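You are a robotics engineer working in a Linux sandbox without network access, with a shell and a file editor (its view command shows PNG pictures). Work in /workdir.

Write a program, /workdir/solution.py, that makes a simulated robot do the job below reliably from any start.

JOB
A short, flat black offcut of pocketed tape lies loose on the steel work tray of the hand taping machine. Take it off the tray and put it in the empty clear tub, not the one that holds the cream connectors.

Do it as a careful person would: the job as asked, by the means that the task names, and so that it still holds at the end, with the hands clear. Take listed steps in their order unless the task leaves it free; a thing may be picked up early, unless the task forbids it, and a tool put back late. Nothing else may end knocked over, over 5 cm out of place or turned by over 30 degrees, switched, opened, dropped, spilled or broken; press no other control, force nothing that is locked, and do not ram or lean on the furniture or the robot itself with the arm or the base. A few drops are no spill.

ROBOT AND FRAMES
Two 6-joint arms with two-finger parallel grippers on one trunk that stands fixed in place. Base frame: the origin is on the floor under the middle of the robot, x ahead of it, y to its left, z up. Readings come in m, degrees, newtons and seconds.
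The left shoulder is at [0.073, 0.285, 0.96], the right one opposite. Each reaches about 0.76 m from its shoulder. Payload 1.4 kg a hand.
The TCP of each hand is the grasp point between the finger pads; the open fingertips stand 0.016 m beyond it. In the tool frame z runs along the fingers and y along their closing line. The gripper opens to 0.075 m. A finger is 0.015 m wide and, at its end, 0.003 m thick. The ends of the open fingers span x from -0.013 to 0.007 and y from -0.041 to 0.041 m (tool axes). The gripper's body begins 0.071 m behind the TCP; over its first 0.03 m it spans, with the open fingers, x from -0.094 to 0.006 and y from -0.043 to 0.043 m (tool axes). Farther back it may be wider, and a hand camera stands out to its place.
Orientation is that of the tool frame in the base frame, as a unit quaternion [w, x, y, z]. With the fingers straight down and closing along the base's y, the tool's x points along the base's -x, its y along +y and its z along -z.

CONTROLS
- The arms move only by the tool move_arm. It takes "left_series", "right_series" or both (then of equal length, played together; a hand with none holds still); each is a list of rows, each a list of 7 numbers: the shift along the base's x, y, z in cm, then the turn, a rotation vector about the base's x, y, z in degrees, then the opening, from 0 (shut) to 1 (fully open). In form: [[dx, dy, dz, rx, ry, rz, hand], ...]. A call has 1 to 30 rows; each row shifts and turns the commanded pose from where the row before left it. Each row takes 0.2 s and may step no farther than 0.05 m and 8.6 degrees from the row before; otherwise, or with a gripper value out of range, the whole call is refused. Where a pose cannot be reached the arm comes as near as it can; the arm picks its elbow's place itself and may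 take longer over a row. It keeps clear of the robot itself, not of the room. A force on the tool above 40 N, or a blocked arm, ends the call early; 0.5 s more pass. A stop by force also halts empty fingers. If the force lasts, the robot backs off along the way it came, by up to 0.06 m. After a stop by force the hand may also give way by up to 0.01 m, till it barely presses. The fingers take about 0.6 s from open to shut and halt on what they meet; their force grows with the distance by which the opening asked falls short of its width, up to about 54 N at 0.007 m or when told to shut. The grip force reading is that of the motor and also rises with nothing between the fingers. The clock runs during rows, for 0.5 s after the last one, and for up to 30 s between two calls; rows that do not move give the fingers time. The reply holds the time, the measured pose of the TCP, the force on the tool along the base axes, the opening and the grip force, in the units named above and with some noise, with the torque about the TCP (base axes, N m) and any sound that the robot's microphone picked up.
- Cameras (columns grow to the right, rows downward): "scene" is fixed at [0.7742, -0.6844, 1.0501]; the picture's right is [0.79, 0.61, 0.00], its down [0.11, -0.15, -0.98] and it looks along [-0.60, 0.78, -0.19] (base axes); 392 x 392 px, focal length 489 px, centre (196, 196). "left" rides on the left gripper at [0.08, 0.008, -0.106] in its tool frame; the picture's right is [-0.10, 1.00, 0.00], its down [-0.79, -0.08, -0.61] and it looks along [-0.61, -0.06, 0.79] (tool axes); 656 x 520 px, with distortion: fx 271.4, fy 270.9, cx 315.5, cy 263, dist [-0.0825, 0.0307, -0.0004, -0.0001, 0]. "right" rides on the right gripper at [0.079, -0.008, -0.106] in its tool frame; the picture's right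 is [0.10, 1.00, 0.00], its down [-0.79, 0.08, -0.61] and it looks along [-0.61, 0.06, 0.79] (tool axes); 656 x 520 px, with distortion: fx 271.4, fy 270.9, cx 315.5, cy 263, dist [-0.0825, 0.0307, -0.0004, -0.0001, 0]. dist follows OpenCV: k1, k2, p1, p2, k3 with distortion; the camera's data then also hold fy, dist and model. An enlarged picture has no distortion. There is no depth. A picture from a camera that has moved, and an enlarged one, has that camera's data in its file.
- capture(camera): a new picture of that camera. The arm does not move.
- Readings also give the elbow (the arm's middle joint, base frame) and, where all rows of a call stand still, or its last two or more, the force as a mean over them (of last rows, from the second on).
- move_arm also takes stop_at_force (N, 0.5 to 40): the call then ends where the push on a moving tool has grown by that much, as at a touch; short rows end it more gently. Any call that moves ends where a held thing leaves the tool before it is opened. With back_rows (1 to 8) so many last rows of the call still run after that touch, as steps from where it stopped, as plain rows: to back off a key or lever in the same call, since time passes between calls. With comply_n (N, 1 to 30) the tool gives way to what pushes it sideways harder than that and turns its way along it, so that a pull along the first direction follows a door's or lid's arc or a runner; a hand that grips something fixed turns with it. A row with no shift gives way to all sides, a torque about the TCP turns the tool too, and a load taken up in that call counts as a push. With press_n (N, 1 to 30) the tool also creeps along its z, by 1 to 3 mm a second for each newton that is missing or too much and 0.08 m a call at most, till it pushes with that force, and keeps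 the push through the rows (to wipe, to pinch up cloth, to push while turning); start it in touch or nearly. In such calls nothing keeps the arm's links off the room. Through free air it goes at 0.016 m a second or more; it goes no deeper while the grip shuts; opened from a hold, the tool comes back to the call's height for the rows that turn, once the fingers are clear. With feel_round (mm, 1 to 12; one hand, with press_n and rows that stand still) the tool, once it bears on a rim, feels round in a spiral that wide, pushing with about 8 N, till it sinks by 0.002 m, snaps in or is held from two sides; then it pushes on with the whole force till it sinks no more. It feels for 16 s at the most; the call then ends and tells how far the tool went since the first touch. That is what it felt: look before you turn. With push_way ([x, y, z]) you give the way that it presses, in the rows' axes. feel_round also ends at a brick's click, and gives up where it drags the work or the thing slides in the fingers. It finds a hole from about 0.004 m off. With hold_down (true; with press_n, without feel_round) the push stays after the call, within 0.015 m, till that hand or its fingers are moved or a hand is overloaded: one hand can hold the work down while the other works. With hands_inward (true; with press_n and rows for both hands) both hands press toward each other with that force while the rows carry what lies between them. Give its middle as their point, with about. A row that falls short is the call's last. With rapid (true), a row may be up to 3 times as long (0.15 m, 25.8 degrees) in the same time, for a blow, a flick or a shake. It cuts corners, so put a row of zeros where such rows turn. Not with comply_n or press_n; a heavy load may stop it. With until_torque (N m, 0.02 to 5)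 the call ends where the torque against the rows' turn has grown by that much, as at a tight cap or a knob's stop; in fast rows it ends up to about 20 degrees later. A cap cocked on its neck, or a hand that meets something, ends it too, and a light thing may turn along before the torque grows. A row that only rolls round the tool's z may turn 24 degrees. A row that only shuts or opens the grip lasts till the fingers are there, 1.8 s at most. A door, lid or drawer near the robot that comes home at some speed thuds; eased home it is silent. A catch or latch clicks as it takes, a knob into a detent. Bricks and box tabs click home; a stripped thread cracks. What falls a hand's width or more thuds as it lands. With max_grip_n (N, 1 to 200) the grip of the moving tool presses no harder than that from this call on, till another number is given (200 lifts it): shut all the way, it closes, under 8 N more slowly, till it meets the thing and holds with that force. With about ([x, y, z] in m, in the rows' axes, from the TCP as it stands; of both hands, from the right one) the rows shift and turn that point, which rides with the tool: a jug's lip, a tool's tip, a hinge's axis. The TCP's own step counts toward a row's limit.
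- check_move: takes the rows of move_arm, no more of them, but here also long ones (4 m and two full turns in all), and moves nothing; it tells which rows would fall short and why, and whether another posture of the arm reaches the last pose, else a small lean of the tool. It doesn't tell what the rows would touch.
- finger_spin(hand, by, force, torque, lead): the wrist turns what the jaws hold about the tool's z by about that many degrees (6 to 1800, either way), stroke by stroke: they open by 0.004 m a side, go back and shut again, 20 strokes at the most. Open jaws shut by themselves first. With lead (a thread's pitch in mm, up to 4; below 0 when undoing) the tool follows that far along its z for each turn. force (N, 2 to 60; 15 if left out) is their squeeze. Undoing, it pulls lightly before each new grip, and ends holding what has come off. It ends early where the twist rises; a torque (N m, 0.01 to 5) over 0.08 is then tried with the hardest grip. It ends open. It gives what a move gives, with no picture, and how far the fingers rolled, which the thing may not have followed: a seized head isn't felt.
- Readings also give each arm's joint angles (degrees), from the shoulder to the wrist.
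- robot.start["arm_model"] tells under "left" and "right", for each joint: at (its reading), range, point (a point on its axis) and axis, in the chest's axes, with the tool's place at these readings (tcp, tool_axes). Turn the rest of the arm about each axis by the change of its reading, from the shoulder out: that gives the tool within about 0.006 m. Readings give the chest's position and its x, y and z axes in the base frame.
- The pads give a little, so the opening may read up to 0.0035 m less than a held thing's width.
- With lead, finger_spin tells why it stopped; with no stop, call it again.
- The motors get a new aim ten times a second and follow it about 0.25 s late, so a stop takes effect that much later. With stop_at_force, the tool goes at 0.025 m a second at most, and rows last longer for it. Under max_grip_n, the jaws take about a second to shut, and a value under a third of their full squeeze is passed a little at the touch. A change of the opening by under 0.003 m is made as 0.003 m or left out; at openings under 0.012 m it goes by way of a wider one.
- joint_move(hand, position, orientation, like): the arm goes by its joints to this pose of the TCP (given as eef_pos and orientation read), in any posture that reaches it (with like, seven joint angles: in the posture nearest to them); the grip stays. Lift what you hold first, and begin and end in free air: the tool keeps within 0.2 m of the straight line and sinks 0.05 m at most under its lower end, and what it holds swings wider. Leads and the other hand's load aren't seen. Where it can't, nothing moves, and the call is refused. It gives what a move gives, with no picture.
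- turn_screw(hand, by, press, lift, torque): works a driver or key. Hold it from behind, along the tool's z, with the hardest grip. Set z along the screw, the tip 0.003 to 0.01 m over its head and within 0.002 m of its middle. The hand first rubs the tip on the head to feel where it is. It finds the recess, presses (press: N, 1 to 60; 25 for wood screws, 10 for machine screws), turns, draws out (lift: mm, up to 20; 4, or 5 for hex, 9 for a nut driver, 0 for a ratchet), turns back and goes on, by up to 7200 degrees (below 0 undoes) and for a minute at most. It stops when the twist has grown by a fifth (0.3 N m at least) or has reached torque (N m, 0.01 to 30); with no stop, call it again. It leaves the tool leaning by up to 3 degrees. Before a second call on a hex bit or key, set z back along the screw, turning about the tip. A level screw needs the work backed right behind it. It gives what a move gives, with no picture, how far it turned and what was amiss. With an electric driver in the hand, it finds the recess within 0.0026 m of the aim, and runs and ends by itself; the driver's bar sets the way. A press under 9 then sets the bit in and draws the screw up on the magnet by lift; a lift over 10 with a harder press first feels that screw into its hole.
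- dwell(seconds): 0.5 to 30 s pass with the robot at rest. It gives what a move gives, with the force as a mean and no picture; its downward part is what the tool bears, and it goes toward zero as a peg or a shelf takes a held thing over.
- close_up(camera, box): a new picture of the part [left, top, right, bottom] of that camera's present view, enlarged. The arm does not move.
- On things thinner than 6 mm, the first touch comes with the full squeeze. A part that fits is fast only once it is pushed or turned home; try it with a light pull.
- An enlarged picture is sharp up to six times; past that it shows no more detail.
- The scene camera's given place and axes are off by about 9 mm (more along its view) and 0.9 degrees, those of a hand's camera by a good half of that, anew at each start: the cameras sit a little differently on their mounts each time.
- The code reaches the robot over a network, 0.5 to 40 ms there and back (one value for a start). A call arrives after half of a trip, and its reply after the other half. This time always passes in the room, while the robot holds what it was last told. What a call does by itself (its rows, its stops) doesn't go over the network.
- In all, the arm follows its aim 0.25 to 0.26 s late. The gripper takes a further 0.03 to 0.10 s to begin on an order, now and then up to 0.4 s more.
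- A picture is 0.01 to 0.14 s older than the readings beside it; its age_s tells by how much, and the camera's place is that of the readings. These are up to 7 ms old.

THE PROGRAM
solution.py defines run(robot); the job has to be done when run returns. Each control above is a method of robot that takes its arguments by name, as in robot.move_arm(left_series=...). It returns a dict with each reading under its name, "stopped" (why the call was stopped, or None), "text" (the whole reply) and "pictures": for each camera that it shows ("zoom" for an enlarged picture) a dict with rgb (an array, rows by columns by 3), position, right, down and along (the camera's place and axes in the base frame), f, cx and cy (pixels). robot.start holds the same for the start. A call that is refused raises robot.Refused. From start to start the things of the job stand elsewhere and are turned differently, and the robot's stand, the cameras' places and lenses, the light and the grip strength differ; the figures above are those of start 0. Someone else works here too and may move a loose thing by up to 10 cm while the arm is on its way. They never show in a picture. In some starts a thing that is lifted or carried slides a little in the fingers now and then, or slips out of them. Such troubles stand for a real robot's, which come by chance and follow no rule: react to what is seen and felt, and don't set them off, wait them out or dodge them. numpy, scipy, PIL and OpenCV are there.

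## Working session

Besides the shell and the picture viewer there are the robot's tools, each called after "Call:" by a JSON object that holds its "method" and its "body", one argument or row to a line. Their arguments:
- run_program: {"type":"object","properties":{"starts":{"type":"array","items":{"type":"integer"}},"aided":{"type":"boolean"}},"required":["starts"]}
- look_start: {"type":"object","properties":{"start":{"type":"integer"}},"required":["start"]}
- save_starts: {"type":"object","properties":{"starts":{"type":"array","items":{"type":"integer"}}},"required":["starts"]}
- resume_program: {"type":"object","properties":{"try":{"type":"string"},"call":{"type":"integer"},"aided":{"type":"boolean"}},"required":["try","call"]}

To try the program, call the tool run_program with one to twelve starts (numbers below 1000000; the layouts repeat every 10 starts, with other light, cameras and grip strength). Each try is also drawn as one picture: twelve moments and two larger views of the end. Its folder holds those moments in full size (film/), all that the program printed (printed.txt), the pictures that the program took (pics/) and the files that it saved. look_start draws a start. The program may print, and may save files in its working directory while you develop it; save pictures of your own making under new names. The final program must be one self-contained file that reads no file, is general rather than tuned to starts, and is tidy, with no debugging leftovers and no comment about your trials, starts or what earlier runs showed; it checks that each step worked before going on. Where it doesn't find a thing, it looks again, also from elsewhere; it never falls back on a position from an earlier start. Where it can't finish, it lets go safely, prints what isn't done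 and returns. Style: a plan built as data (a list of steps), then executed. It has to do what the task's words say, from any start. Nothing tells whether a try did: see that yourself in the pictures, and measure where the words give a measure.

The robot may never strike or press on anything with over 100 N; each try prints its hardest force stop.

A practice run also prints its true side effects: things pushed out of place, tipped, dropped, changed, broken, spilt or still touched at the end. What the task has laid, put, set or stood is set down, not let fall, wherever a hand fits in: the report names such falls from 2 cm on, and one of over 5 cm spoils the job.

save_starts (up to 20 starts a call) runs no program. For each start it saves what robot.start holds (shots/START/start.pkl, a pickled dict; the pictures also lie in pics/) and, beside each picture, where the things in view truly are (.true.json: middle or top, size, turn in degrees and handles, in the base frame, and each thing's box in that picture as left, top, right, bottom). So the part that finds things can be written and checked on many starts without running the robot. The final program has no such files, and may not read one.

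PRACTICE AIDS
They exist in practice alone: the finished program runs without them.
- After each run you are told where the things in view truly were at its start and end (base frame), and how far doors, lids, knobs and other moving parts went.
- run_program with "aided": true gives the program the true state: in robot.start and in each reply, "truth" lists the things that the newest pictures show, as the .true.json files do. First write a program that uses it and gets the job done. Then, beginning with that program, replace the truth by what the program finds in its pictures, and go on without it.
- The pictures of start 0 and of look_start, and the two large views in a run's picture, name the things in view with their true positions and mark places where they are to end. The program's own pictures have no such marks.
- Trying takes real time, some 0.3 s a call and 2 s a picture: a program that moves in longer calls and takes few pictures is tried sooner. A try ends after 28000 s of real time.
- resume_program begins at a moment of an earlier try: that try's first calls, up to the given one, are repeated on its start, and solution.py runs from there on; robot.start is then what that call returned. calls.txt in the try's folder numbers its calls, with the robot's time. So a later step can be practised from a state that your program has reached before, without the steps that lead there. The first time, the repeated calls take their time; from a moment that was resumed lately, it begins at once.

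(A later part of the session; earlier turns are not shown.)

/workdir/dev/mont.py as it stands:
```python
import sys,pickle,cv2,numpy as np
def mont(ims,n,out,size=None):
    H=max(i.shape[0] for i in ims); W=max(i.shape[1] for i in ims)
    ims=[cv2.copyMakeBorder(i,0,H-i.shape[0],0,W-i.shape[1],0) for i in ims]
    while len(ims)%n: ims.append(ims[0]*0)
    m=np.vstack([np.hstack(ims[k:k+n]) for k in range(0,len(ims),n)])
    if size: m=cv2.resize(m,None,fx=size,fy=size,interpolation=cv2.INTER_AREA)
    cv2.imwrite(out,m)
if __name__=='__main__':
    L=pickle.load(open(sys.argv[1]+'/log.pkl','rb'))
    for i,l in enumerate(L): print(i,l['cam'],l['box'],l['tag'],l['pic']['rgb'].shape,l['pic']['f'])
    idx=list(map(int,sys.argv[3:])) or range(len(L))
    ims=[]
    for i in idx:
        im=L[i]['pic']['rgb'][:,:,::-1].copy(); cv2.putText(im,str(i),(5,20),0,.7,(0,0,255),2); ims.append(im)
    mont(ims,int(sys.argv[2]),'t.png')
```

Call:
{"method": "run_program", "body": {
  "starts": [9,6],
  "aided": true
}}

```text
start 9: the program ran to its end; ended at 152 s after 98 calls; force stops 0; side effects: none; picture: runs/008_start9/film.png
truly, at the start (base frame, m): tape sample middle [0.371, -0.092, 0.739], turned -72.0 degrees; near hand taper reject tub middle [0.516, -0.057, 0.766], turned -108.0 degrees; bent-pin connector middle [0.418, 0.142, 0.747], turned -83.0 degrees; bent-pin connector middle [0.418, 0.18, 0.747], turned -84.0 degrees; near hand taper feed button middle [0.198, -0.09, 0.718], slid to -0.0 (shut 0.0, open 0.004); connector middle [0.413, 0.221, 0.747], turned -84.0 degrees; bent-pin connector middle [0.469, 0.145, 0.747], turned -95.0 degrees; connector feed tub middle [0.44, 0.202, 0.758], turned -86.0 degrees; bent-pin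 connector middle [0.466, 0.184, 0.747], turned -91.0 degrees; connector middle [0.411, 0.26, 0.747], turned -77.0 degrees; connector middle [0.462, 0.225, 0.747], turned -86.0 degrees; connector middle [0.461, 0.263, 0.747], turned -77.0 degrees
truly, at the end (base frame, m): tape sample middle [0.515, -0.059, 0.762], turned -78.0 degrees; near hand taper reject tub middle [0.516, -0.061, 0.766], turned -108.0 degrees; near hand taper feed button middle [0.198, -0.09, 0.718], slid to -0.0 (shut 0.0, open 0.004); bent-pin connector middle [0.418, 0.142, 0.747], turned -83.0 degrees; connector middle [0.411, 0.26, 0.747], turned -77.0 degrees; connector middle [0.413, 0.221, 0.747], turned -84.0 degrees; bent-pin connector middle [0.469, 0.145, 0.747], turned -95.0 degrees; bent-pin connector middle [0.418, 0.18, 0.747], turned -84.0 degrees; connector feed tub middle [0.44, 0.202, 0.758], turned -86.0 degrees; bent-pin connector middle [0.466, 0.184, 0.747], turned -91.0 degrees; connector middle [0.461, 0.263, 0.747], turned -77.0 degrees; connector middle [0.462, 0.225, 0.747], turned -86.0 degrees
truly, parts that move: near hand taper feed button slides from 0 (shut) to 4 (open) mm: -0 at the start, -0 to -0 on the way, -0 at the end; near hand taper power switch turns from -25 (shut) to 25 (open) degrees: 25 at the start, 25 to 25 on the way, 25 at the end; near hand taper heat dial turns from 0 (shut) to 210 (open) degrees: 140 at the start, 140 to 140 on the way, 140 at the end; near hand taper sealing head slides from 0 (shut) to 11 (open) mm: -0 at the start, -0 to -0 on the way, -0 at the end
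. ])) (0.1s)
== lower it into the tub
      mv r 3 t=131.8 cmd [ -1.    2.6 -11. ] [-0.3 -0.7 -0.4] pos [507.9 -52.5 832.8] F [2.5, 1.7, -1.6] w 23.5 16.2  
      mv r 2 t=132.8 cmd [1.  3.  2.6] [ 0.2 -0.4 -0. ] pos [509.8 -48.3 836.6] F [7.1, 1.3, 0.2] w 23.5 16.7  
      mv r 7 t=134.8 cmd [ -1.3  -1.5 -44.6] [-0.   0.3 -0.2] pos [512.1 -47.6 804.4] F [-5.3, -1.1, 1.4] w 23.5 16.3  
      mv r 3 t=136.1 cmd [ -3.6  -2.2 -12.4] [-0.4  1.2 -0. ] pos [508.2 -50.  790.9] F [-3.4, -0.6, 1.3] w 23.4 16.5  
    pic 33 [154, 0, 622, 371]
     find_tape ('err[ -2.8   3.9  -0.3  -0.7 -26.    3.6] true tilt 26', '0.63 0.86') (0.1s)
     find_tub ('err[-4.4  4.  -0.2 -0.5  0.4  0.1] true tilt 0', '0.39 0.67') (0.2s)
     see_tub_and_hold (np.True_, 'low wall -11.1 z 6.7 | high wall -1.3 z 77.6..83.1 | ypr [-153.    26.3   -0.5]', 'hold', array([ 1.8, -0.2, 12.2]), array([  0.5,   7.7, 180. ])) (0.3s)
      mv r 5 t=137.8 cmd [  5.  -10.6  -5.5] [-3.2 -0.8  1.8] pos [511.3 -59.5 784.6] F [0.4, 0.7, 0.6] w 23.4 16.4  
      mv r 2 t=139.2 cmd [ 1.9 -1.1  0.8] [-0.1 -0.3  0.4] pos [513.1 -60.6 784.6] F [-7.1, -0.8, 0.7] w 23.4 16.5  
      mv r 8 t=141.3 cmd [-0.2  3.4 -9.8] [-7.9 -1.2 -0.3] pos [513.1 -58.8 774.8] F [-6.5, -3.6, 0.8] w 23.4 16.0  
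    pic 34 [141, 0, 614, 374]
     find_tape ('err[-3.6  5.  -0.5 -0.2 15.  -1. ] true tilt 15', '0.54 0.86') (0.1s)
     find_tub ('err[-4.6  8.5 -1.2  0.3  0.1  0.1] true tilt 0', '0.41 0.57') (0.2s)
     see_tub_and_hold (np.True_, 'low wall 1.6 z 5.2 | high wall -4.8 z 46.5..52.3 | ypr [-151.5   15.    -0.1]', 'hold', array([ 1.8, -0.3, 12.2]), array([  0.5,   7.8, 180. ])) (0.3s)
== release it
      mv r 3 t=143.3 cmd [0. 0. 0.] [0. 0. 0.] pos [513.7 -59.5 775.1] F [0.1, -0.8, 0.0] w 34.4 0.0  
      mv r 8 t=145.4 cmd [ 0.   0.  77.8] [0. 0. 0.] pos [511.2 -60.5 840.2] F [-1.0, -1.4, -1.4] w 34.4 0.0  
      mv r 3 t=146.6 cmd [ 2.5  1.  12.7] [ 0.9 -1.2  0.3] pos [513.8 -60.1 850.7] F [1.2, 0.5, -1.9] w 34.4 0.2  
== check that it lies in the tub
    pic 35 [171, 0, 549, 299]
     find_tape ('err[-3.8  4.   0.5 -0.3 13.9 -3.1] true tilt 14', '0.77 0.99') (0.0s)
     find_tub ('err[-4.3  2.6  1.1  0.8  0.3  0. ] true tilt 0', '0.45 0.81') (0.2s)
     lies_in (np.True_, 'low wall -1.5 z 2.5 | high wall 0.0 z 41.4..48.4 | ypr [-151.1   14.1   -3. ]') (0.0s)
      mv r 24 t=152.1 cmd [-123.8  -24.8  103.3] [-21.8  14.1 -98.7] pos [393.9 -83.7 959.4] F [3.2, 0.2, -0.3] w 34.4 0.1  
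Done: the offcut lies in the empty tub.

start 6: the program ran to its end; ended at 54 s after 36 calls; force stops 0; side effects: none; picture: runs/008_start6/film.png
truly, at the start (base frame, m): tape sample middle [0.429, -0.084, 0.739], turned -63.0 degrees; near hand taper reject tub middle [0.556, -0.096, 0.766], turned -80.0 degrees; near hand taper feed button middle [0.248, -0.09, 0.718], slid to -0.0 (shut 0.0, open 0.004); bent-pin connector middle [0.468, 0.062, 0.747], turned -83.0 degrees; bent-pin connector middle [0.468, 0.1, 0.747], turned -84.0 degrees; connector middle [0.463, 0.141, 0.747], turned -84.0 degrees; connector feed tub middle [0.49, 0.122, 0.758], turned -86.0 degrees; connector middle [0.461, 0.18, 0.747], turned -77.0 degrees; bent-pin connector middle [0.519, 0.065, 0.747], turned -95.0 degrees; bent-pin connector middle [0.516, 0.104, 0.747], turned -91.0 degrees; connector middle [0.512, 0.145, 0.747], turned -86.0 degrees; connector middle [0.511, 0.183, 0.747], turned -77.0 degrees
truly, at the end (base frame, m): tape sample middle [0.555, -0.096, 0.762], turned -110.0 degrees; near hand taper reject tub middle [0.554, -0.098, 0.766], turned -80.0 degrees; bent-pin connector middle [0.468, 0.062, 0.747], turned -83.0 degrees; bent-pin connector middle [0.519, 0.065, 0.747], turned -95.0 degrees; bent-pin connector middle [0.468, 0.1, 0.747], turned -84.0 degrees; bent-pin connector middle [0.516, 0.104, 0.747], turned -91.0 degrees; connector feed tub middle [0.49, 0.122, 0.758], turned -86.0 degrees; near hand taper feed button middle [0.248, -0.09, 0.718], slid to -0.0 (shut 0.0, open 0.004); connector middle [0.463, 0.141, 0.747], turned -84.0 degrees; connector middle [0.512, 0.145, 0.747], turned -86.0 degrees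; connector middle [0.461, 0.18, 0.747], turned -77.0 degrees; connector middle [0.511, 0.183, 0.747], turned -77.0 degrees
truly, parts that move: near hand taper feed button slides from 0 (shut) to 4 (open) mm: -0 at the start, -0 to -0 on the way, -0 at the end; near hand taper sealing head slides from 0 (shut) to 11 (open) mm: -0 at the start, -0 to -0 on the way, -0 at the end
  0.3] pos [559.2 -92.1 842.2] F [6.0, 2.9, -3.4] w 23.6 15.7  
      mv r 7 t=35.6 cmd [ -0.8  -0.1 -43.5] [-0.3  0.  -0.4] pos [562.  -91.1 816.7] F [-0.2, 0.3, 1.1] w 23.6 16.3  
      mv r 4 t=36.9 cmd [ -3.6  -1.1 -18. ] [-0.8  1.4 -0.3] pos [558.7 -91.9 797.7] F [0.5, 0.1, 2.4] w 23.6 16.1  
    pic 8 [65, 0, 590, 416]
     find_tape ('err[  1.5   2.4  -1.   -0.4 -26.4  -0. ] true tilt 26', '0.61 0.85') (0.0s)
     find_tub ('err[-0.2  2.7  0.2 -0.2 -0.2  0.6] true tilt 0', '0.55 0.65') (0.2s)
     see_tub_and_hold (np.True_, 'low wall -9.6 z 9.7 | high wall -3.0 z 81.0..88.0 | ypr [153.1  26.4   4.6]', 'hold', array([-0.4, -0.1, 14. ]), array([  0.4,  -0.1, 180. ])) (0.2s)
      mv r 5 t=38.8 cmd [-5.7 -7.3 -8.7] [-3.2  1.5 -1.7] pos [554.  -99.7 786. ] F [0.0, -1.0, 0.2] w 23.6 16.2  
      mv r 2 t=39.7 cmd [-1.   0.5  3. ] [ 0.1 -0.2  0.2] pos [553.9 -99.3 785.6] F [4.8, 1.0, 0.4] w 23.6 16.2  
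      mv r 2 t=40.6 cmd [-0.9  0.1  3.4] [-0.  -0.2  0.1] pos [ 552.1 -100.   784.8] F [7.3, 2.6, -0.9] w 23.6 16.3  
      mv r 8 t=42.8 cmd [ 1.7  4.4 -6.6] [-7.4  2.3  0.3] pos [553.  -97.8 786.5] F [-6.9, -4.3, 0.8] w 23.6 15.9  
      mv r 3 t=43.9 cmd [ 0.8  2.2 -8.3] [-0.3  0.5  0. ] pos [554.2 -94.9 778.5] F [-6.6, -3.3, 0.5] w 23.6 16.0  
    pic 9 [61, 0, 586, 416]
     find_tape ('err[ 0.3  3.6  0.1 -0.5 13.7  2.2] true tilt 14', '0.53 0.86') (0.0s)
     find_tub ('err[-1.2  4.7  1.1  0.2  0.   0.5] true tilt 0', '0.60 0.58') (0.2s)
     see_tub_and_hold (np.True_, 'low wall -0.1 z 5.0 | high wall -0.3 z 43.7..51.2 | ypr [150.4  14.    4. ]', 'hold', array([-0.2, -0.2, 13.8]), array([  0.4,   0.9, 180. ])) (0.3s)
== release it
      mv r 3 t=46.4 cmd [0. 0. 0.] [0. 0. 0.] pos [554.9 -96.2 778.9] F [-0.9, -0.1, -0.3] w 34.6 0.0  
      mv r 8 t=48.5 cmd [-11.3   0.   75.4] [0. 0. 0.] pos [540.7 -95.7 842. ] F [2.2, 0.1, -0.8] w 34.6 0.0  
      mv r 3 t=49.7 cmd [ 2.9 -0.5 12.3] [ 0.3 -1.  -0.2] pos [541.7 -95.8 854.1] F [-1.6, -1.3, -1.1] w 34.6 0.0  
== check that it lies in the tub
    pic 10 [83, 0, 450, 291]
     find_tape ('err[ 2.8  2.   1.1  0.3 13.6 -0.1] true tilt 14', '0.75 0.95') (0.0s)
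     find_tub ('err[ 0.6  2.7  2.  -0.7  0.2  0.6] true tilt 0', '0.55 0.73') (0.2s)
     lies_in (np.True_, 'low wall 0.1 z 2.7 | high wall -0.9 z 41.5..47.5 | ypr [151.1  14.    0.3]') (0.0s)
      mv r 18 t=54.1 cmd [-99.    6.9 100.6] [  0.    8.6 -69.7] pos [447.8 -87.4 956.4] F [5.9, 3.2, 1.1] w 34.6 0.0  
Done: the offcut lies in the empty tub.
```

```bash
cd /workdir && grep -v ' mv ' runs/008_start9/printed.txt | cut -c1-220; head -70 runs/008_start6/printed.txt | cut -c1-220
```

```text
level [0.2 0.  2.6]
== find the machine
== park the left hand
== survey the tray
    pic 0 None
    pic 1 [149, 36, 471, 292]
     find_tub ('err[-0.3  5.7  1.7 -0.6 -0.3 -0.5] true tilt 0', '0.29 0.95') (0.7s)
     find_tub ('err[ 0.9  5.2 -2.6  1.1 -0.1  0.6] true tilt 0', '0.49 0.80') (1.5s)
    pic 2 [238, 155, 435, 311]
     find_tape ('err[ 0.7  5.8 -1.4  0.4  0.4 -0.7] true tilt 0', '0.76 1.00') (0.1s)
     lies_in (np.False_, 'low wall 137.4 z -1.3 | high wall 91.0 z 0.4..6.7 | ypr [-144.3   -0.6    0.8]') (0.0s)
== line up over the offcut
     best_hold (array([ 1.7,  0. , 13.6]), array([  0.,   8., 180.])) (0.1s)
    pic 3 [127, 8, 515, 315]
     find_tape ('err[-2.4  4.4  0.9  0.5 -0.3 -0.2] true tilt 0', '0.62 1.00') (0.1s)
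     see_tape_again ('tip in tape', array([ 0.2,  1.6, 49.4]), 'cam', array([ 3.8, -2. , -0.4]), np.float64(0.67)) (0.1s)
    pic 4 [132, 6, 530, 321]
     find_tape ('err[-3.   4.2 -0.2  0.5 -0.2 -2.2] true tilt 0', '0.59 1.00') (0.1s)
     see_tape_again ('tip in tape', array([ 0.1, -0.4, 32.3]), 'cam', array([ 3.8, -2. , -0.4]), np.float64(0.67)) (0.1s)
    pic 5 [132, 3, 549, 334]
     find_tape ('err[-2.7  4.  -0.6  0.4  0.1 -2.9] true tilt 0', '0.59 1.00') (0.1s)
     see_tape_again ('tip in tape', array([-1.1,  0.9, 18.3]), 'cam', array([ 3.8, -2. , -0.4]), np.float64(0.67)) (0.1s)
== grip the offcut
== lift the offcut
    pic 6 [133, 7, 576, 358]
     find_tape ('err[-12.5  34.9  -1.3  -0.4  -0.8   1.1] true tilt 1', '0.44 0.76') (0.2s)
== bring it over the empty tub
     choose_placing (array([-1,  1]), -12, 'yaw', 44, 'hold', array([33.9,  0.1, 16.9]), array([  0.5,   7.1, 180. ])) (0.1s)
    pic 7 [24, 0, 485, 365]
     find_tape ('err[ -0.2   4.8   0.7  -0.2  24.8 -13.7] true tilt 27', '0.69 0.86') (0.0s)
     find_tub ('err[-1.7  7.6 -1.8 -0.1 -0.1  0.4] true tilt 0', '0.60 0.70') (0.2s)
     see_tub_and_hold (np.True_, 'low wall 12.3 z 67.0 | high wall -16.6 z 134.4..144.0 | ypr [154.   24.9 -11.3]', 'hold', array([ 1.3, -0. , 15.9]), array([  0.5,   8.1, 180. ])) (0.2s)
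     choose_placing (array([-1, -1]), 0, 'yaw', 99, 'hold', array([ 1.3, -0. , 15.9]), array([  0.5,   8.1, 180. ])) (0.1s)
    pic 8 [164, 0, 600, 346]
     find_tape ('err[-4.6  5.6  0.2 -0.1 26.9 -3. ] true tilt 26', '0.66 0.86') (0.0s)
     find_tub ('err[-7.5  7.4 -1.5 -0.3  0.4  0.3] true tilt 0', '0.42 0.65') (0.2s)
     see_tub_and_hold (np.True_, 'low wall -5.4 z 79.5 | high wall -1.2 z 152.4..157.9 | ypr [-153.6   27.1    0.3]', 'hold', array([ 1.4,  0. , 16.1]), array([  0.5,   7.9, 180. ])) (0.2s)
     choose_placing (array([-1,  1]), 0, 'yaw', 45, 'hold', array([ 1.4,  0. , 16.1]), array([  0.5,   7.9, 180. ])) (0.0s)
    pic 9 [58, 0, 517, 363]
     find_tape ('err[-0.   6.7  2.1 -0.8 24.3 -3.6] true tilt 24', '0.63 0.86') (0.0s)
     find_tub ('err[-1.1 10.  -0.1 -0.1 -0.1  0.2] true tilt 0', '0.64 0.77') (0.2s)
     see_tub_and_hold (np.True_, 'low wall -5.6 z 59.4 | high wall -6.4 z 125.2..131.0 | ypr [153.3  24.3  -0.9]', 'hold', array([ 1.2,  0. , 15.8]), array([  0.4,   8.1, 180. ])) (0.3s)
     choose_placing (array([-1, -1]), 0, 'yaw', 99, 'hold', array([ 1.2,  0. , 15.8]), array([  0.4,   8.1, 180. ])) (0.1s)
    pic 10 [165, 0, 602, 346]
     find_tape ('err[-3.4  3.7  0.6 -0.1 27.7 -2.6] true tilt 27', '0.66 0.86') (0.1s)
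     find_tub ('err[-5.4  0.2  1.   0.7  0.3 -0.2] true tilt 0', '0.47 0.57') (0.2s)
     see_tub_and_hold (np.True_, 'low wall -13.8 z 79.3 | high wall 10.3 z 154.5..160.1 | ypr [-153.8   28.1    0.8]', 'hold', array([ 0.1,  0.1, 18.9]), array([  0.5,   7.6, 180. ])) (0.3s)
     choose_placing (array([-1,  1]), 0, 'yaw', 47, 'hold', array([ 0.1,  0.1, 18.9]), array([  0.5,   7.6, 180. ])) (0.0s)
Setback in 'bring it over the empty tub': the right arm was stopped: stopped in row 11 (right hand): the held thing left the tool; the commanded pose is now the measured one
== survey the tray
    pic 11 None
    pic 12 [149, 46, 473, 303]
     find_tub ('err[ 0.4  5.7  2.2 -0.9 -0.3 -0.6] true tilt 0', '0.29 0.95') (0.7s)
     find_tub ('err[ 1.   4.6 -2.   0.8 -0.   0.3] true tilt 0', '0.50 0.73') (1.9s)
    pic 13 [234, 165, 431, 321]
     find_tape ('err[  0.3   5.3  -0.2   0.2 -22.3  -0.6] true tilt 22', '0.72 0.93') (0.1s)
     lies_in (np.False_, 'low wall -7.1 z 6.5 | high wall 5.5 z 67.4..73.2 | ypr [ -5.4 -22.4  -0.5]') (0.0s)
== line up over the offcut
     best_hold (array([-1.7,  0. , 13.6]), array([180.,   8., 180.])) (0.1s)
    pic 14 [140, 0, 538, 315]
     find_tape ('err[ -2.3   5.5   0.4   0.  -22.4   3.5] true tilt 22', '0.73 0.88') (0.1s)
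     see_tape_again ('tip in tape', array([31.2, -2.4, 64.1]), 'cam', array([ 4. , -2.2, -0.7]), np.float64(0.78)) (0.1s)
    pic 15 [142, 0, 540, 315]
     find_tape ('err[ -1.8   5.6   0.2  -0.1 -22.5   6. ] true tilt 22', '0.69 1.00') (0.0s)
     see_tape_again ('tip in tape', array([14.3,  0.2, 30.8]), 'cam', array([ 4.1, -2.2, -0.8]), np.float64(0.81)) (0.1s)
    pic 16 [135, 0, 553, 331]
     find_tape ('err[ -2.2   6.1  -0.1   0.1 -22.5   5.1] true tilt 22', '0.66 1.00') (0.0s)
     see_tape_again ('tip in tape', array([ 7.5, -0.7, 16.7]), 'cam', array([ 4. , -2.3, -0.8]), np.float64(0.83)) (0.1s)
    pic 17 [133, 0, 565, 342]
     find_tape ('err[ -1.8   6.3   0.2   0.2 -22.6   5. ] true tilt 22', '0.65 1.00') (0.0s)
     see_tape_again ('tip in tape', array([ 3.6, -0.9,  8.5]), 'cam', array([ 4. , -2.3, -0.8]), np.float64(0.83)) (0.1s)
== grip the offcut
== lift the offcut
    pic 18 [135, 8, 576, 358]
     find_tape ('err[-1.1  4.8  1.8 -0.1 22.8 -2.3] true tilt 22', '0.64 0.85') (0.0s)
== bring it over the empty tub
     choose_placing (array([-1, -1]), 0, 'yaw', 99, 'hold', array([ 3. , -0.3, 10.5]), array([  0.5,   8. , 180. ])) (0.1s)
    pic 19 [158, 0, 604, 353]
     find_tape ('err[ -2.9   2.7   0.5  -0.4 -26.9   8.3] true tilt 26', '0.64 0.85') (0.0s)
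     find_tub ('err[-6.3  5.  -1.   0.3  0.4  0.5] true tilt 0', '0.45 0.65') (0.2s)
     see_tub_and_hold (np.True_, 'low wall -7.3 z 78.5 | high wall 1.7 z 151.1..156.7 | ypr [-153.4   27.     0.9]', 'hold', array([ 3.2, -0. , 10.8]), array([  0.6,   7.7, 180. ])) (0.2s)
     choose_placing (array([-1,  1]), 0, 'yaw', 46, 'hold', array([ 3.2, -0. , 10.8]), array([  0.6,   7.7, 180. ])) (0.0s)
    pic 20 [73, 0, 536, 366]
     find_tape ('err[-0.5  7.   1.4 -0.9 24.3 -5.9] true tilt 24', '0.61 0.84') (0.0s)
     find_tub ('err[-1.4 10.  -0.1 -0.3 -0.1  0.4] true tilt 0', '0.56 0.79') (0.2s)
     see_tub_and_hold (np.True_, 'low wall -6.4 z 68.6 | high wall -9.2 z 134.7..140.4 | ypr [153.6  24.4  -0.5]', 'hold', array([ 3. , -0.2, 10.5]), array([  0.5,   8. , 180. ])) (0.2s)
     choose_placing (array([-1, -1]), 0, 'yaw', 99, 'hold', array([ 3. , -0.2, 10.5]), array([  0.5,   8. , 180. ])) (0.1s)
    pic 21 [159, 0, 606, 353]
     find_tape ('err[-2.2  2.   0.2 -0.2 27.3 -2.4] true tilt 27', '0.65 0.85') (0.0s)
     find_tub ('err[-5.3 -0.2  1.1  0.9  0.3 -0.2] true tilt 0', '0.46 0.57') (0.2s)
     see_tub_and_hold (np.True_, 'low wall -14.8 z 81.3 | high wall 10.1 z 155.6..161.2 | ypr [-154.1   27.7    0.7]', 'hold', array([ 3.1, -0.3, 10.6]), array([  0.5,   8. , 180. ])) (0.3s)
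     choose_placing (array([-1,  1]), 0, 'yaw', 47, 'hold', array([ 3.1, -0.3, 10.6]), array([  0.5,   8. , 180. ])) (0.1s)
    pic 22 [69, 0, 548, 380]
     find_tape ('err[-0.9  6.3  2.  -0.1 25.2 -5. ] true tilt 24', '0.62 0.86') (0.1s)
     find_tub ('err[-1.7  8.9  0.4  0.5 -0.4  0.3] true tilt 0', '0.57 0.78') (0.2s)
     see_tub_and_hold (np.True_, 'low wall -4.0 z 64.1 | high wall -8.1 z 131.7..137.2 | ypr [153.6  25.   -0.1]', 'hold', array([ 2.3, -0.1, 12.5]), array([  0.5,   7.7, 180. ])) (0.3s)
     choose_placing (array([-1, -1]), 0, 'yaw', 100, 'hold', array([ 2.3, -0.1, 12.5]), array([  0.5,   7.7, 180. ])) (0.1s)
Setback in 'bring it over the empty tub': the offcut did not come over the tub
== survey the tray
    pic 23 None
    pic 24 [156, 38, 477, 293]
     find_tub ('err[ 0.2  5.6  2.9 -0.3 -0.3 -0.5] true tilt 0', '0.29 0.95') (0.7s)
     find_tub ('err[ 1.7  6.  -1.4 -0.1 -0.   0.3] true tilt 0', '0.47 0.73') (1.8s)
    pic 25 [238, 156, 434, 312]
     find_tape ('err[  0.4   5.    0.8  -0.1 -22.8  -0.7] true tilt 22', '0.73 0.87') (0.1s)
     lies_in (np.False_, 'low wall -7.7 z 6.4 | high wall 5.8 z 68.5..74.2 | ypr [ -5.7 -22.8  -0.5]') (0.0s)
== line up over the offcut
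     best_hold (array([-1.7,  0. , 13.6]), array([180.,   8., 180.])) (0.1s)
    pic 26 [139, 0, 537, 315]
     find_tape ('err[-2.2  5.6  0.8 -0.7 22.7 -4. ] true tilt 22', '0.73 0.88') (0.1s)
     see_tape_again ('tip in tape', array([33.6, -0.8, 65. ]), 'cam', array([ 4. , -2.3, -0.8]), np.float64(0.83)) (0.1s)
    pic 27 [142, 0, 540, 315]
     find_tape ('err[ -1.8   5.2   0.4  -0.6 -22.6   6. ] true tilt 22', '0.68 1.00') (0.0s)
     see_tape_again ('tip in tape', array([14.7,  0.8, 30.6]), 'cam', array([ 4. , -2.3, -0.8]), np.float64(0.83)) (0.1s)
    pic 28 [136, 0, 554, 331]
     find_tape ('err[ -1.3   5.2   0.2  -0.6 -22.7   5.2] true tilt 22', '0.66 1.00') (0.0s)
     see_tape_again ('tip in tape', array([ 7.9,  0.1, 16.6]), 'cam', array([ 4. , -2.3, -0.8]), np.float64(0.83)) (0.1s)
    pic 29 [131, 0, 562, 341]
     find_tape ('err[-1.3  5.   0.4 -0.6 22.8 -5.1] true tilt 22', '0.64 1.00') (0.0s)
     see_tape_again ('tip in tape', array([ 5.3, -0.1,  8.9]), 'cam', array([ 4. , -2.3, -0.8]), np.float64(0.83)) (0.1s)
== grip the offcut
== lift the offcut
    pic 30 [135, 8, 576, 358]
     find_tape ('err[-0.8  4.4  1.6 -0.9 22.7 -2.8] true tilt 22', '0.64 0.84') (0.0s)
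== bring it over the empty tub
     choose_placing (array([-1, -1]), 0, 'yaw', 99, 'hold', array([ 3. , -0.3,  9.3]), array([  0.3,   8.3, 180. ])) (0.1s)
    pic 31 [162, 0, 610, 354]
     find_tape ('err[-3.5  3.6  0.8 -0.  27.1 -1.3] true tilt 27', '0.65 0.84') (0.0s)
     find_tub ('err[-6.7  6.1 -1.   0.5  0.4  0.5] true tilt 0', '0.44 0.64') (0.2s)
     see_tub_and_hold (np.True_, 'low wall -6.4 z 81.3 | high wall 2.3 z 154.7..160.5 | ypr [-153.2   27.3    1.2]', 'hold', array([ 3. , -0.3,  9.4]), array([  0.3,   8.2, 180. ])) (0.2s)
     choose_placing (array([-1, -1]), 0, 'yaw', 99, 'hold', array([ 3. , -0.3,  9.4]), array([  0.3,   8.2, 180. ])) (0.1s)
    pic 32 [151, 0, 599, 354]
     find_tape ('err[-3.1  4.8  0.3 -0.2 26.1 -4.9] true tilt 26', '0.65 0.84') (0.0s)
     find_tub ('err[-6.6  6.5 -0.9 -0.1  0.5  0.3] true tilt 0', '0.53 0.67') (0.2s)
     see_tub_and_hold (np.True_, 'low wall -12.9 z 65.8 | high wall -5.2 z 136.9..142.5 | ypr [-152.9   26.4   -0.7]', 'hold', array([ 3.1, -0.3,  9.4]), array([  0.3,   8.1, 180. ])) (0.3s)
     choose_placing (array([-1, -1]), 0, 'yaw', 99, 'hold', array([ 3.1, -0.3,  9.4]), array([  0.3,   8.1, 180. ])) (0.1s)
== lower it into the tub
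    pic 33 [154, 0, 622, 371]
     find_tape ('err[ -2.8   3.9  -0.3  -0.7 -26.    3.6] true tilt 26', '0.63 0.86') (0.1s)
     find_tub ('err[-4.4  4.  -0.2 -0.5  0.4  0.1] true tilt 0', '0.39 0.67') (0.2s)
     see_tub_and_hold (np.True_, 'low wall -11.1 z 6.7 | high wall -1.3 z 77.6..83.1 | ypr [-153.    26.3   -0.5]', 'hold', array([ 1.8, -0.2, 12.2]), array([  0.5,   7.7, 180. ])) (0.3s)
    pic 34 [141, 0, 614, 374]
     find_tape ('err[-3.6  5.  -0.5 -0.2 15.  -1. ] true tilt 15', '0.54 0.86') (0.1s)
     find_tub ('err[-4.6  8.5 -1.2  0.3  0.1  0.1] true tilt 0', '0.41 0.57') (0.2s)
     see_tub_and_hold (np.True_, 'low wall 1.6 z 5.2 | high wall -4.8 z 46.5..52.3 | ypr [-151.5   15.    -0.1]', 'hold', array([ 1.8, -0.3, 12.2]), array([  0.5,   7.8, 180. ])) (0.3s)
== release it
== check that it lies in the tub
    pic 35 [171, 0, 549, 299]
     find_tape ('err[-3.8  4.   0.5 -0.3 13.9 -3.1] true tilt 14', '0.77 0.99') (0.0s)
     find_tub ('err[-4.3  2.6  1.1  0.8  0.3  0. ] true tilt 0', '0.45 0.81') (0.2s)
     lies_in (np.True_, 'low wall -1.5 z 2.5 | high wall 0.0 z 41.4..48.4 | ypr [-151.1   14.1   -3. ]') (0.0s)
Done: the offcut lies in the empty tub.
level [ 1.4 -1.2 -0.2]
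== find the machine
== park the left hand
      mv l 11 t=3.2 cmd [-48.2 203.5  11.5] [-3.3 -3.6  5.7] pos [ 218.9  249.8 1000. ] F [1.2, -1.2, 2.0] w 74.9 0.0  
== survey the tray
      mv r 10 t=5.8 cmd [119.3 143.6 -57.4] [ 2.5 -6.8  0.3] pos [434.5 -94.  954.5] F [-6.5, -3.4, -3.8] w 74.9 0.1  
    pic 0 None
    pic 1 [117, 2, 471, 283]
     find_tub ('err[ 2.2  1.9  2.8 -0.  -0.3 -0.1] true tilt 0', '0.22 0.95') (0.6s)
     find_tub ('err[ 3.9 -0.6 -0.2 -0.3  0.3  0.8] true tilt 0', '0.54 0.84') (1.5s)
    pic 2 [189, 139, 386, 295]
     find_tape ('err[ 3.6  1.8 -0.6 -0.  -0.   0. ] true tilt 0', '0.77 1.00') (0.1s)
     lies_in (np.False_, 'low wall 62.1 z -3.6 | high wall 118.2 z -3.1..3.4 | ypr [-162.4    0.2    1.3]') (0.0s)
== line up over the offcut
     best_hold (array([-0.5,  0. , 13. ]), array([  0.,   0., 180.])) (0.2s)
      mv r 25 t=13.9 cmd [  -2.2   12.2 -143.1] [ -9.8   5.6 116.4] pos [435.4 -80.2 813.8] F [0.7, -0.6, 1.5] w 44.1 0.0  
    pic 3 [124, 1, 515, 311]
     find_tape ('err[ 2.8  2.2  1.7  0.4 -0.8 -2.9] true tilt 0', '0.65 1.00') (0.0s)
     see_tape_again ('tip in tape', array([ 0.7,  4.1, 57.1]), 'cam', array([-4.1, -0.4,  3.6]), np.float64(0.66)) (0.1s)
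      mv r 5 t=15.6 cmd [ -3.8  -1.1 -25.1] [-0.5  0.7  1. ] pos [432.4 -80.3 790.2] F [-0.4, -1.2, 1.5] w 44.1 0.1  
    pic 4 [117, 0, 534, 330]
     find_tape ('err[ 2.2  2.2  1.4  0.4 -0.6 -3.5] true tilt 0', '0.55 1.00') (0.2s)
     see_tape_again ('tip in tape', array([-0.3,  1.7, 33.8]), 'cam', array([-4.1, -0.4,  3.6]), np.float64(0.66)) (0.2s)
      mv r 4 t=17.1 cmd [ -1.4  -1.  -16.8] [-0.  -0.   0.3] pos [431.  -81.  773.1] F [0.0, 0.7, 1.2] w 44.1 0.0  
    pic 5 [112, 0, 553, 349]
     find_tape ('err[1.5 2.2 1.3 0.3 0.8 3.9] true tilt 0', '0.54 1.00') (0.0s)
     see_tape_again ('tip in tape', array([ 0. ,  0.9, 16.8]), 'cam', array([-4.1, -0.3,  3.9]), np.float64(0.72)) (0.1s)
== grip the offcut
      mv r 8 t=19.4 cmd [ -0.7  -0.3 -25.8] [-0.1  0.2 -0.2] pos [431.5 -80.2 754.1] F [-1.3, -1.0, 6.0] w 44.1 0.1  
      mv r 3 t=20.5 cmd [-1.2 -1.1 -3.8] [-0.1  0.2 -0.2] pos [431.5 -80.4 753.7] F [-0.1, 1.1, 8.3] w 43.7 0.1  
      mv r 3 t=22.9 cmd [0. 0. 0.] [0. 0. 0.] pos [434.4 -78.5 753.7] F [-2.7, -2.4, 5.8] w 23.6 15.8  
== lift the offcut
      mv r 8 t=25.0 cmd [ 0.  0. 76.] [0. 0. 0.] pos [422.2 -87.  807.1] F [1.1, 0.0, -1.8] w 23.6 15.5  
      mv r 4 t=26.3 cmd [12.2  8.5 22.6] [ 1.9 -2.8 -0.2] pos [434.5 -76.3 829.5] F [-4.2, -2.6, -0.7] w 23.6 16.4  
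    pic 6 [117, 0, 589, 374]
     find_tape ('err[ 1.1  1.6  1.4  0.3  0.  -0.6] true tilt 1', '0.46 0.85') (0.5s)
== bring it over the empty tub
     choose_placing (array([-1,  1]), 4, 'yaw', 72, 'hold', array([-0.3, -0.3, 14.1]), array([  0.4,  -0.1, 180. ])) (0.0s)
      mv r 11 t=29.7 cmd [127.4 -17.5  32. ] [ 25.1  -1.4 -45.3] pos [561.2 -91.7 871.5] F [-7.8, -2.6, -1.4] w 23.6 16.0  
    pic 7 [102, 0, 560, 362]
     find_tape ('err[  2.    1.2  -1.3  -0.7 -24.7  -0.3] true tilt 24', '0.62 0.85') (0.0s)
     find_tub ('err[ 1.8  2.3 -0.5 -0.4 -0.2  0.1] true tilt 0', '0.51 0.59') (0.2s)
     see_tub_and_hold (np.True_, 'low wall -14.1 z 86.4 | high wall -1.7 z 152.7..160.0 | ypr [152.9  24.5   4.7]', 'hold', array([-0.3, -0.1, 14. ]), array([  0.4,  -0.1, 180. ])) (0.3s)
     choose_placing (array([-1,  1]), 4, 'yaw', 73, 'hold', array([-0.3, -0.1, 14. ]), array([  0.4,  -0.1, 180. ])) (0.0s)
== lower it into the tub
      mv r 5 t=31.6 cmd [ -2.7  -0.6 -29.4] [1.6 0.2 0.4] pos [560.7 -91.9 837.5] F [8.5, 3.9, 0.9] w 23.6 16.0  
      mv r 2 t=32.5 cmd [-2.2 -0.4  4.6] [ 0.2 -0.2  0.6] pos [556.9 -92.9 833.8] F [5.7, 3.2, 0.0] w 23.6 16.4  
      mv r 3 t=33.7 cmd [1.6 0.6 8.3] [-0.  -0.7  0.3] pos [559.2 -92.1 842.2] F [6.0, 2.9, -3.4] w 23.6 15.7  
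      mv r 7 t=35.6 cmd [ -0.8  -0.1 -43.5] [-0.3  0.  -0.4] pos [562.  -91.1 816.7] F [-0.2, 0.3, 1.1] w 23.6 16.3  
      mv r 4 t=36.9 cmd [ -3.6  -1.1 -18. ] [-0.8  1.4 -0.3] pos [558.7 -91.9 797.7] F [0.5, 0.1, 2.4] w 23.6 16.1  
    pic 8 [65, 0, 590, 416]
     find_tape ('err[  1.5   2.4  -1.   -0.4 -26.4  -0. ] true tilt 26', '0.61 0.85') (0.0s)
     find_tub ('err[-0.2  2.7  0.2 -0.2 -0.2  0.6] true tilt 0', '0.55 0.65') (0.2s)
     see_tub_and_hold (np.True_, 'low wall -9.6 z 9.7 | high wall -3.0 z 81.0..88.0 | ypr [153.1  26.4   4.6]', 'hold', array([-0.4, -0.1, 14. ]), array([  0.4,  -0.1, 180. ])) (0.2s)
      mv r 5 t=38.8 cmd [-5.7 -7.3 -8.7] [-3.2  1.5 -1.7] pos [554.  -99.7 786. ] F [0.0, -1.0, 0.2] w 23.6 16.2  
      mv r 2 t=39.7 cmd [-1.   0.5  3. ] [ 0.1 -0.2  0.2] pos [553.9 -99.3 785.6] F [4.8, 1.0, 0.4] w 23.6 16.2  
      mv r 2 t=40.6 cmd [-0.9  0.1  3.4] [-0.  -0.2  0.1] pos [ 552.1 -100.   784.8] F [7.3, 2.6, -0.9] w 23.6 16.3  
      mv r 8 t=42.8 cmd [ 1.7  4.4 -6.6] [-7.4  2.3  0.3] pos [553.  -97.8 786.5] F [-6.9, -4.3, 0.8] w 23.6 15.9  
      mv r 3 t=43.9 cmd [ 0.8  2.2 -8.3] [-0.3  0.5  0. ] pos [554.2 -94.9 778.5] F [-6.6, -3.3, 0.5] w 23.6 16.0  
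    pic 9 [61, 0, 586, 416]
     find_tape ('err[ 0.3  3.6  0.1 -0.5 13.7  2.2] true tilt 14', '0.53 0.86') (0.0s)
     find_tub ('err[-1.2  4.7  1.1  0.2  0.   0.5] true tilt 0', '0.60 0.58') (0.2s)
     see_tub_and_hold (np.True_, 'low wall -0.1 z 5.0 | high wall -0.3 z 43.7..51.2 | ypr [150.4  14.    4. ]', 'hold', array([-0.2, -0.2, 13.8]), array([  0.4,   0.9, 180. ])) (0.3s)
== release it
      mv r 3 t=46.4 cmd [0. 0. 0.] [0. 0. 0.] pos [554.9 -96.2 778.9] F [-0.9, -0.1, -0.3] w 34.6 0.0  
      mv r 8 t=48.5 cmd [-11.3   0.   75.4] [0. 0. 0.] pos [540.7 -95.7 842. ] F [2.2, 0.1, -0.8] w 34.6 0.0  
      mv r 3 t=49.7 cmd [ 2.9 -0.5 12.3] [ 0.3 -1.  -0.2] pos [541.7 -95.8 854.1] F [-1.6, -1.3, -1.1] w 34.6 0.0  
== check that it lies in the tub
    pic 10 [83, 0, 450, 291]
     find_tape ('err[ 2.8  2.   1.1  0.3 13.6 -0.1] true tilt 14', '0.75 0.95') (0.0s)
```

View /workdir/runs/008_start9/film.png

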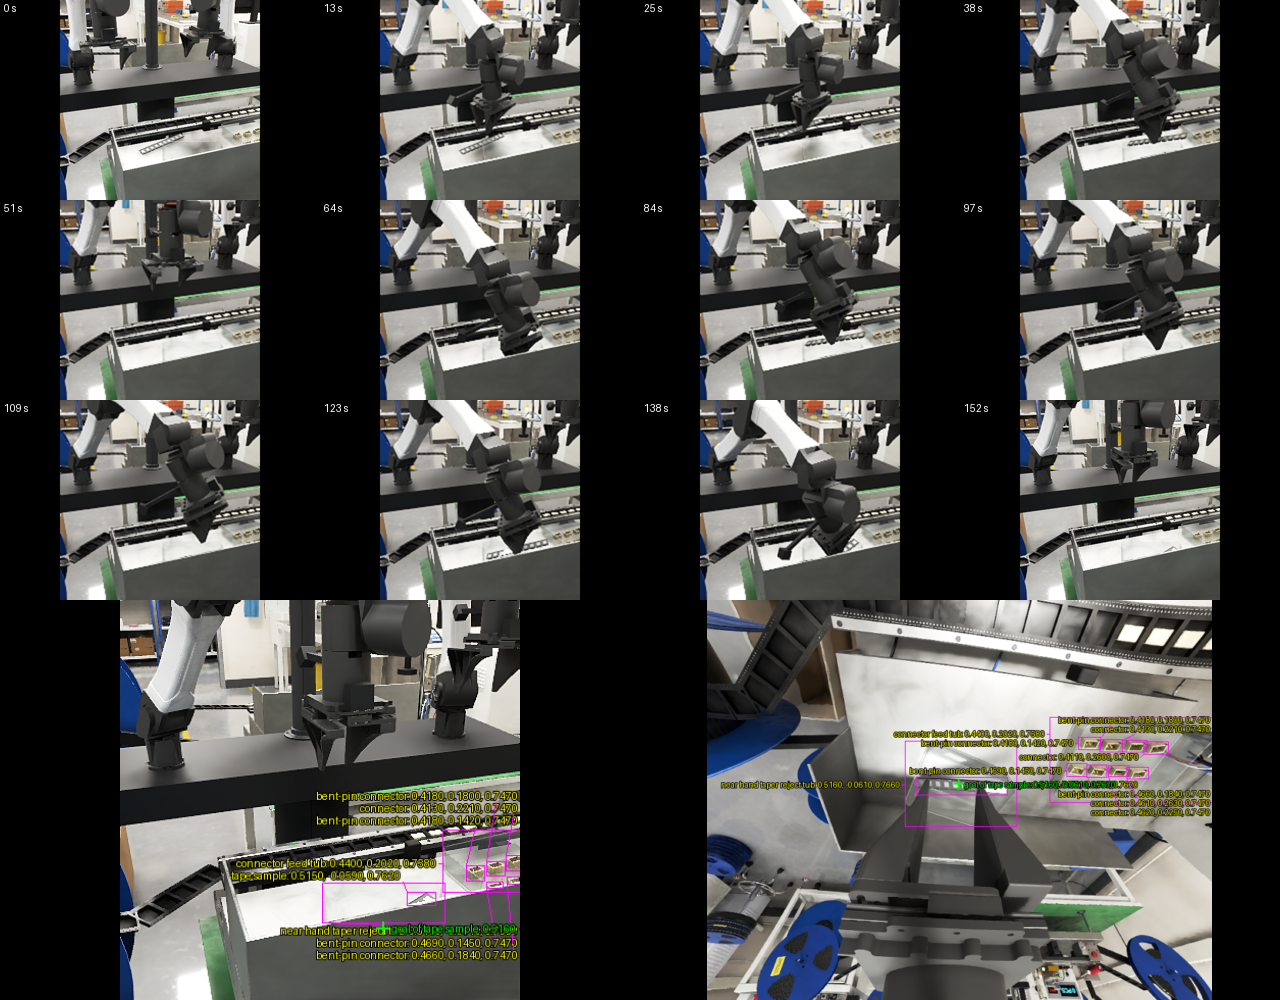

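```bash
cd /workdir && grep -A12 '== grip' runs/008_start9/printed.txt | head -14 | cut -c1-200; python3 dev/mont.py runs/008_start9 3 5 6 10 13 17 32 33 34 35 >/dev/null
```

```text
== grip the offcut
      mv r 8 t=19.2 cmd [ -0.5  -1.2 -26.6] [-0.2 -0.  -0.3] pos [368.2 -89.6 752.8] F [-2.7, -2.3, 6.8] w 43.8 0.1  
      mv r 2 t=20.1 cmd [ 0.6 -0.  -3.8] [-0.1 -0.  -0.1] pos [368.1 -89.3 752.6] F [-2.9, -2.6, 8.7] w 43.8 0.1  
      mv r 3 t=23.0 cmd [0. 0. 0.] [0. 0. 0.] pos [370.  -88.8 752.5] F [-4.6, -2.4, 9.0] w 23.4 16.5  
== lift the offcut
      mv r 8 t=25.2 cmd [ 0.   0.  75.2] [0. 0. 0.] pos [365.6 -91.2 808.1] F [2.3, 1.8, -1.0] w 23.2 16.0  
      mv r 3 t=26.6 cmd [ 4.4  2.4 19.6] [ 0.8 -1.2 -0.3] pos [368.  -90.6 826.1] F [-3.0, -3.2, -1.7] w 23.2 16.2  
    pic 6 [133, 7, 576, 358]
     find_tape ('err[-12.5  34.9  -1.3  -0.4  -0.8   1.1] true tilt 1', '0.44 0.76') (0.2s)
== bring it over the empty tub
     choose_placing (array([-1,  1]), -12, 'yaw', 44, 'hold', array([33.9,  0.1, 16.9]), array([  0.5,   7.1, 180. ])) (0.1s)
      mv r 14 t=30.2 cmd [132.9  13.4  20.7] [ 29.5   3.8 -57.7] pos [500.7 -76.  853.3] F [-10.0, -2.7, -0.6] w 23.0 15.6  
    pic 7 [24, 0, 485, 365]
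--
```

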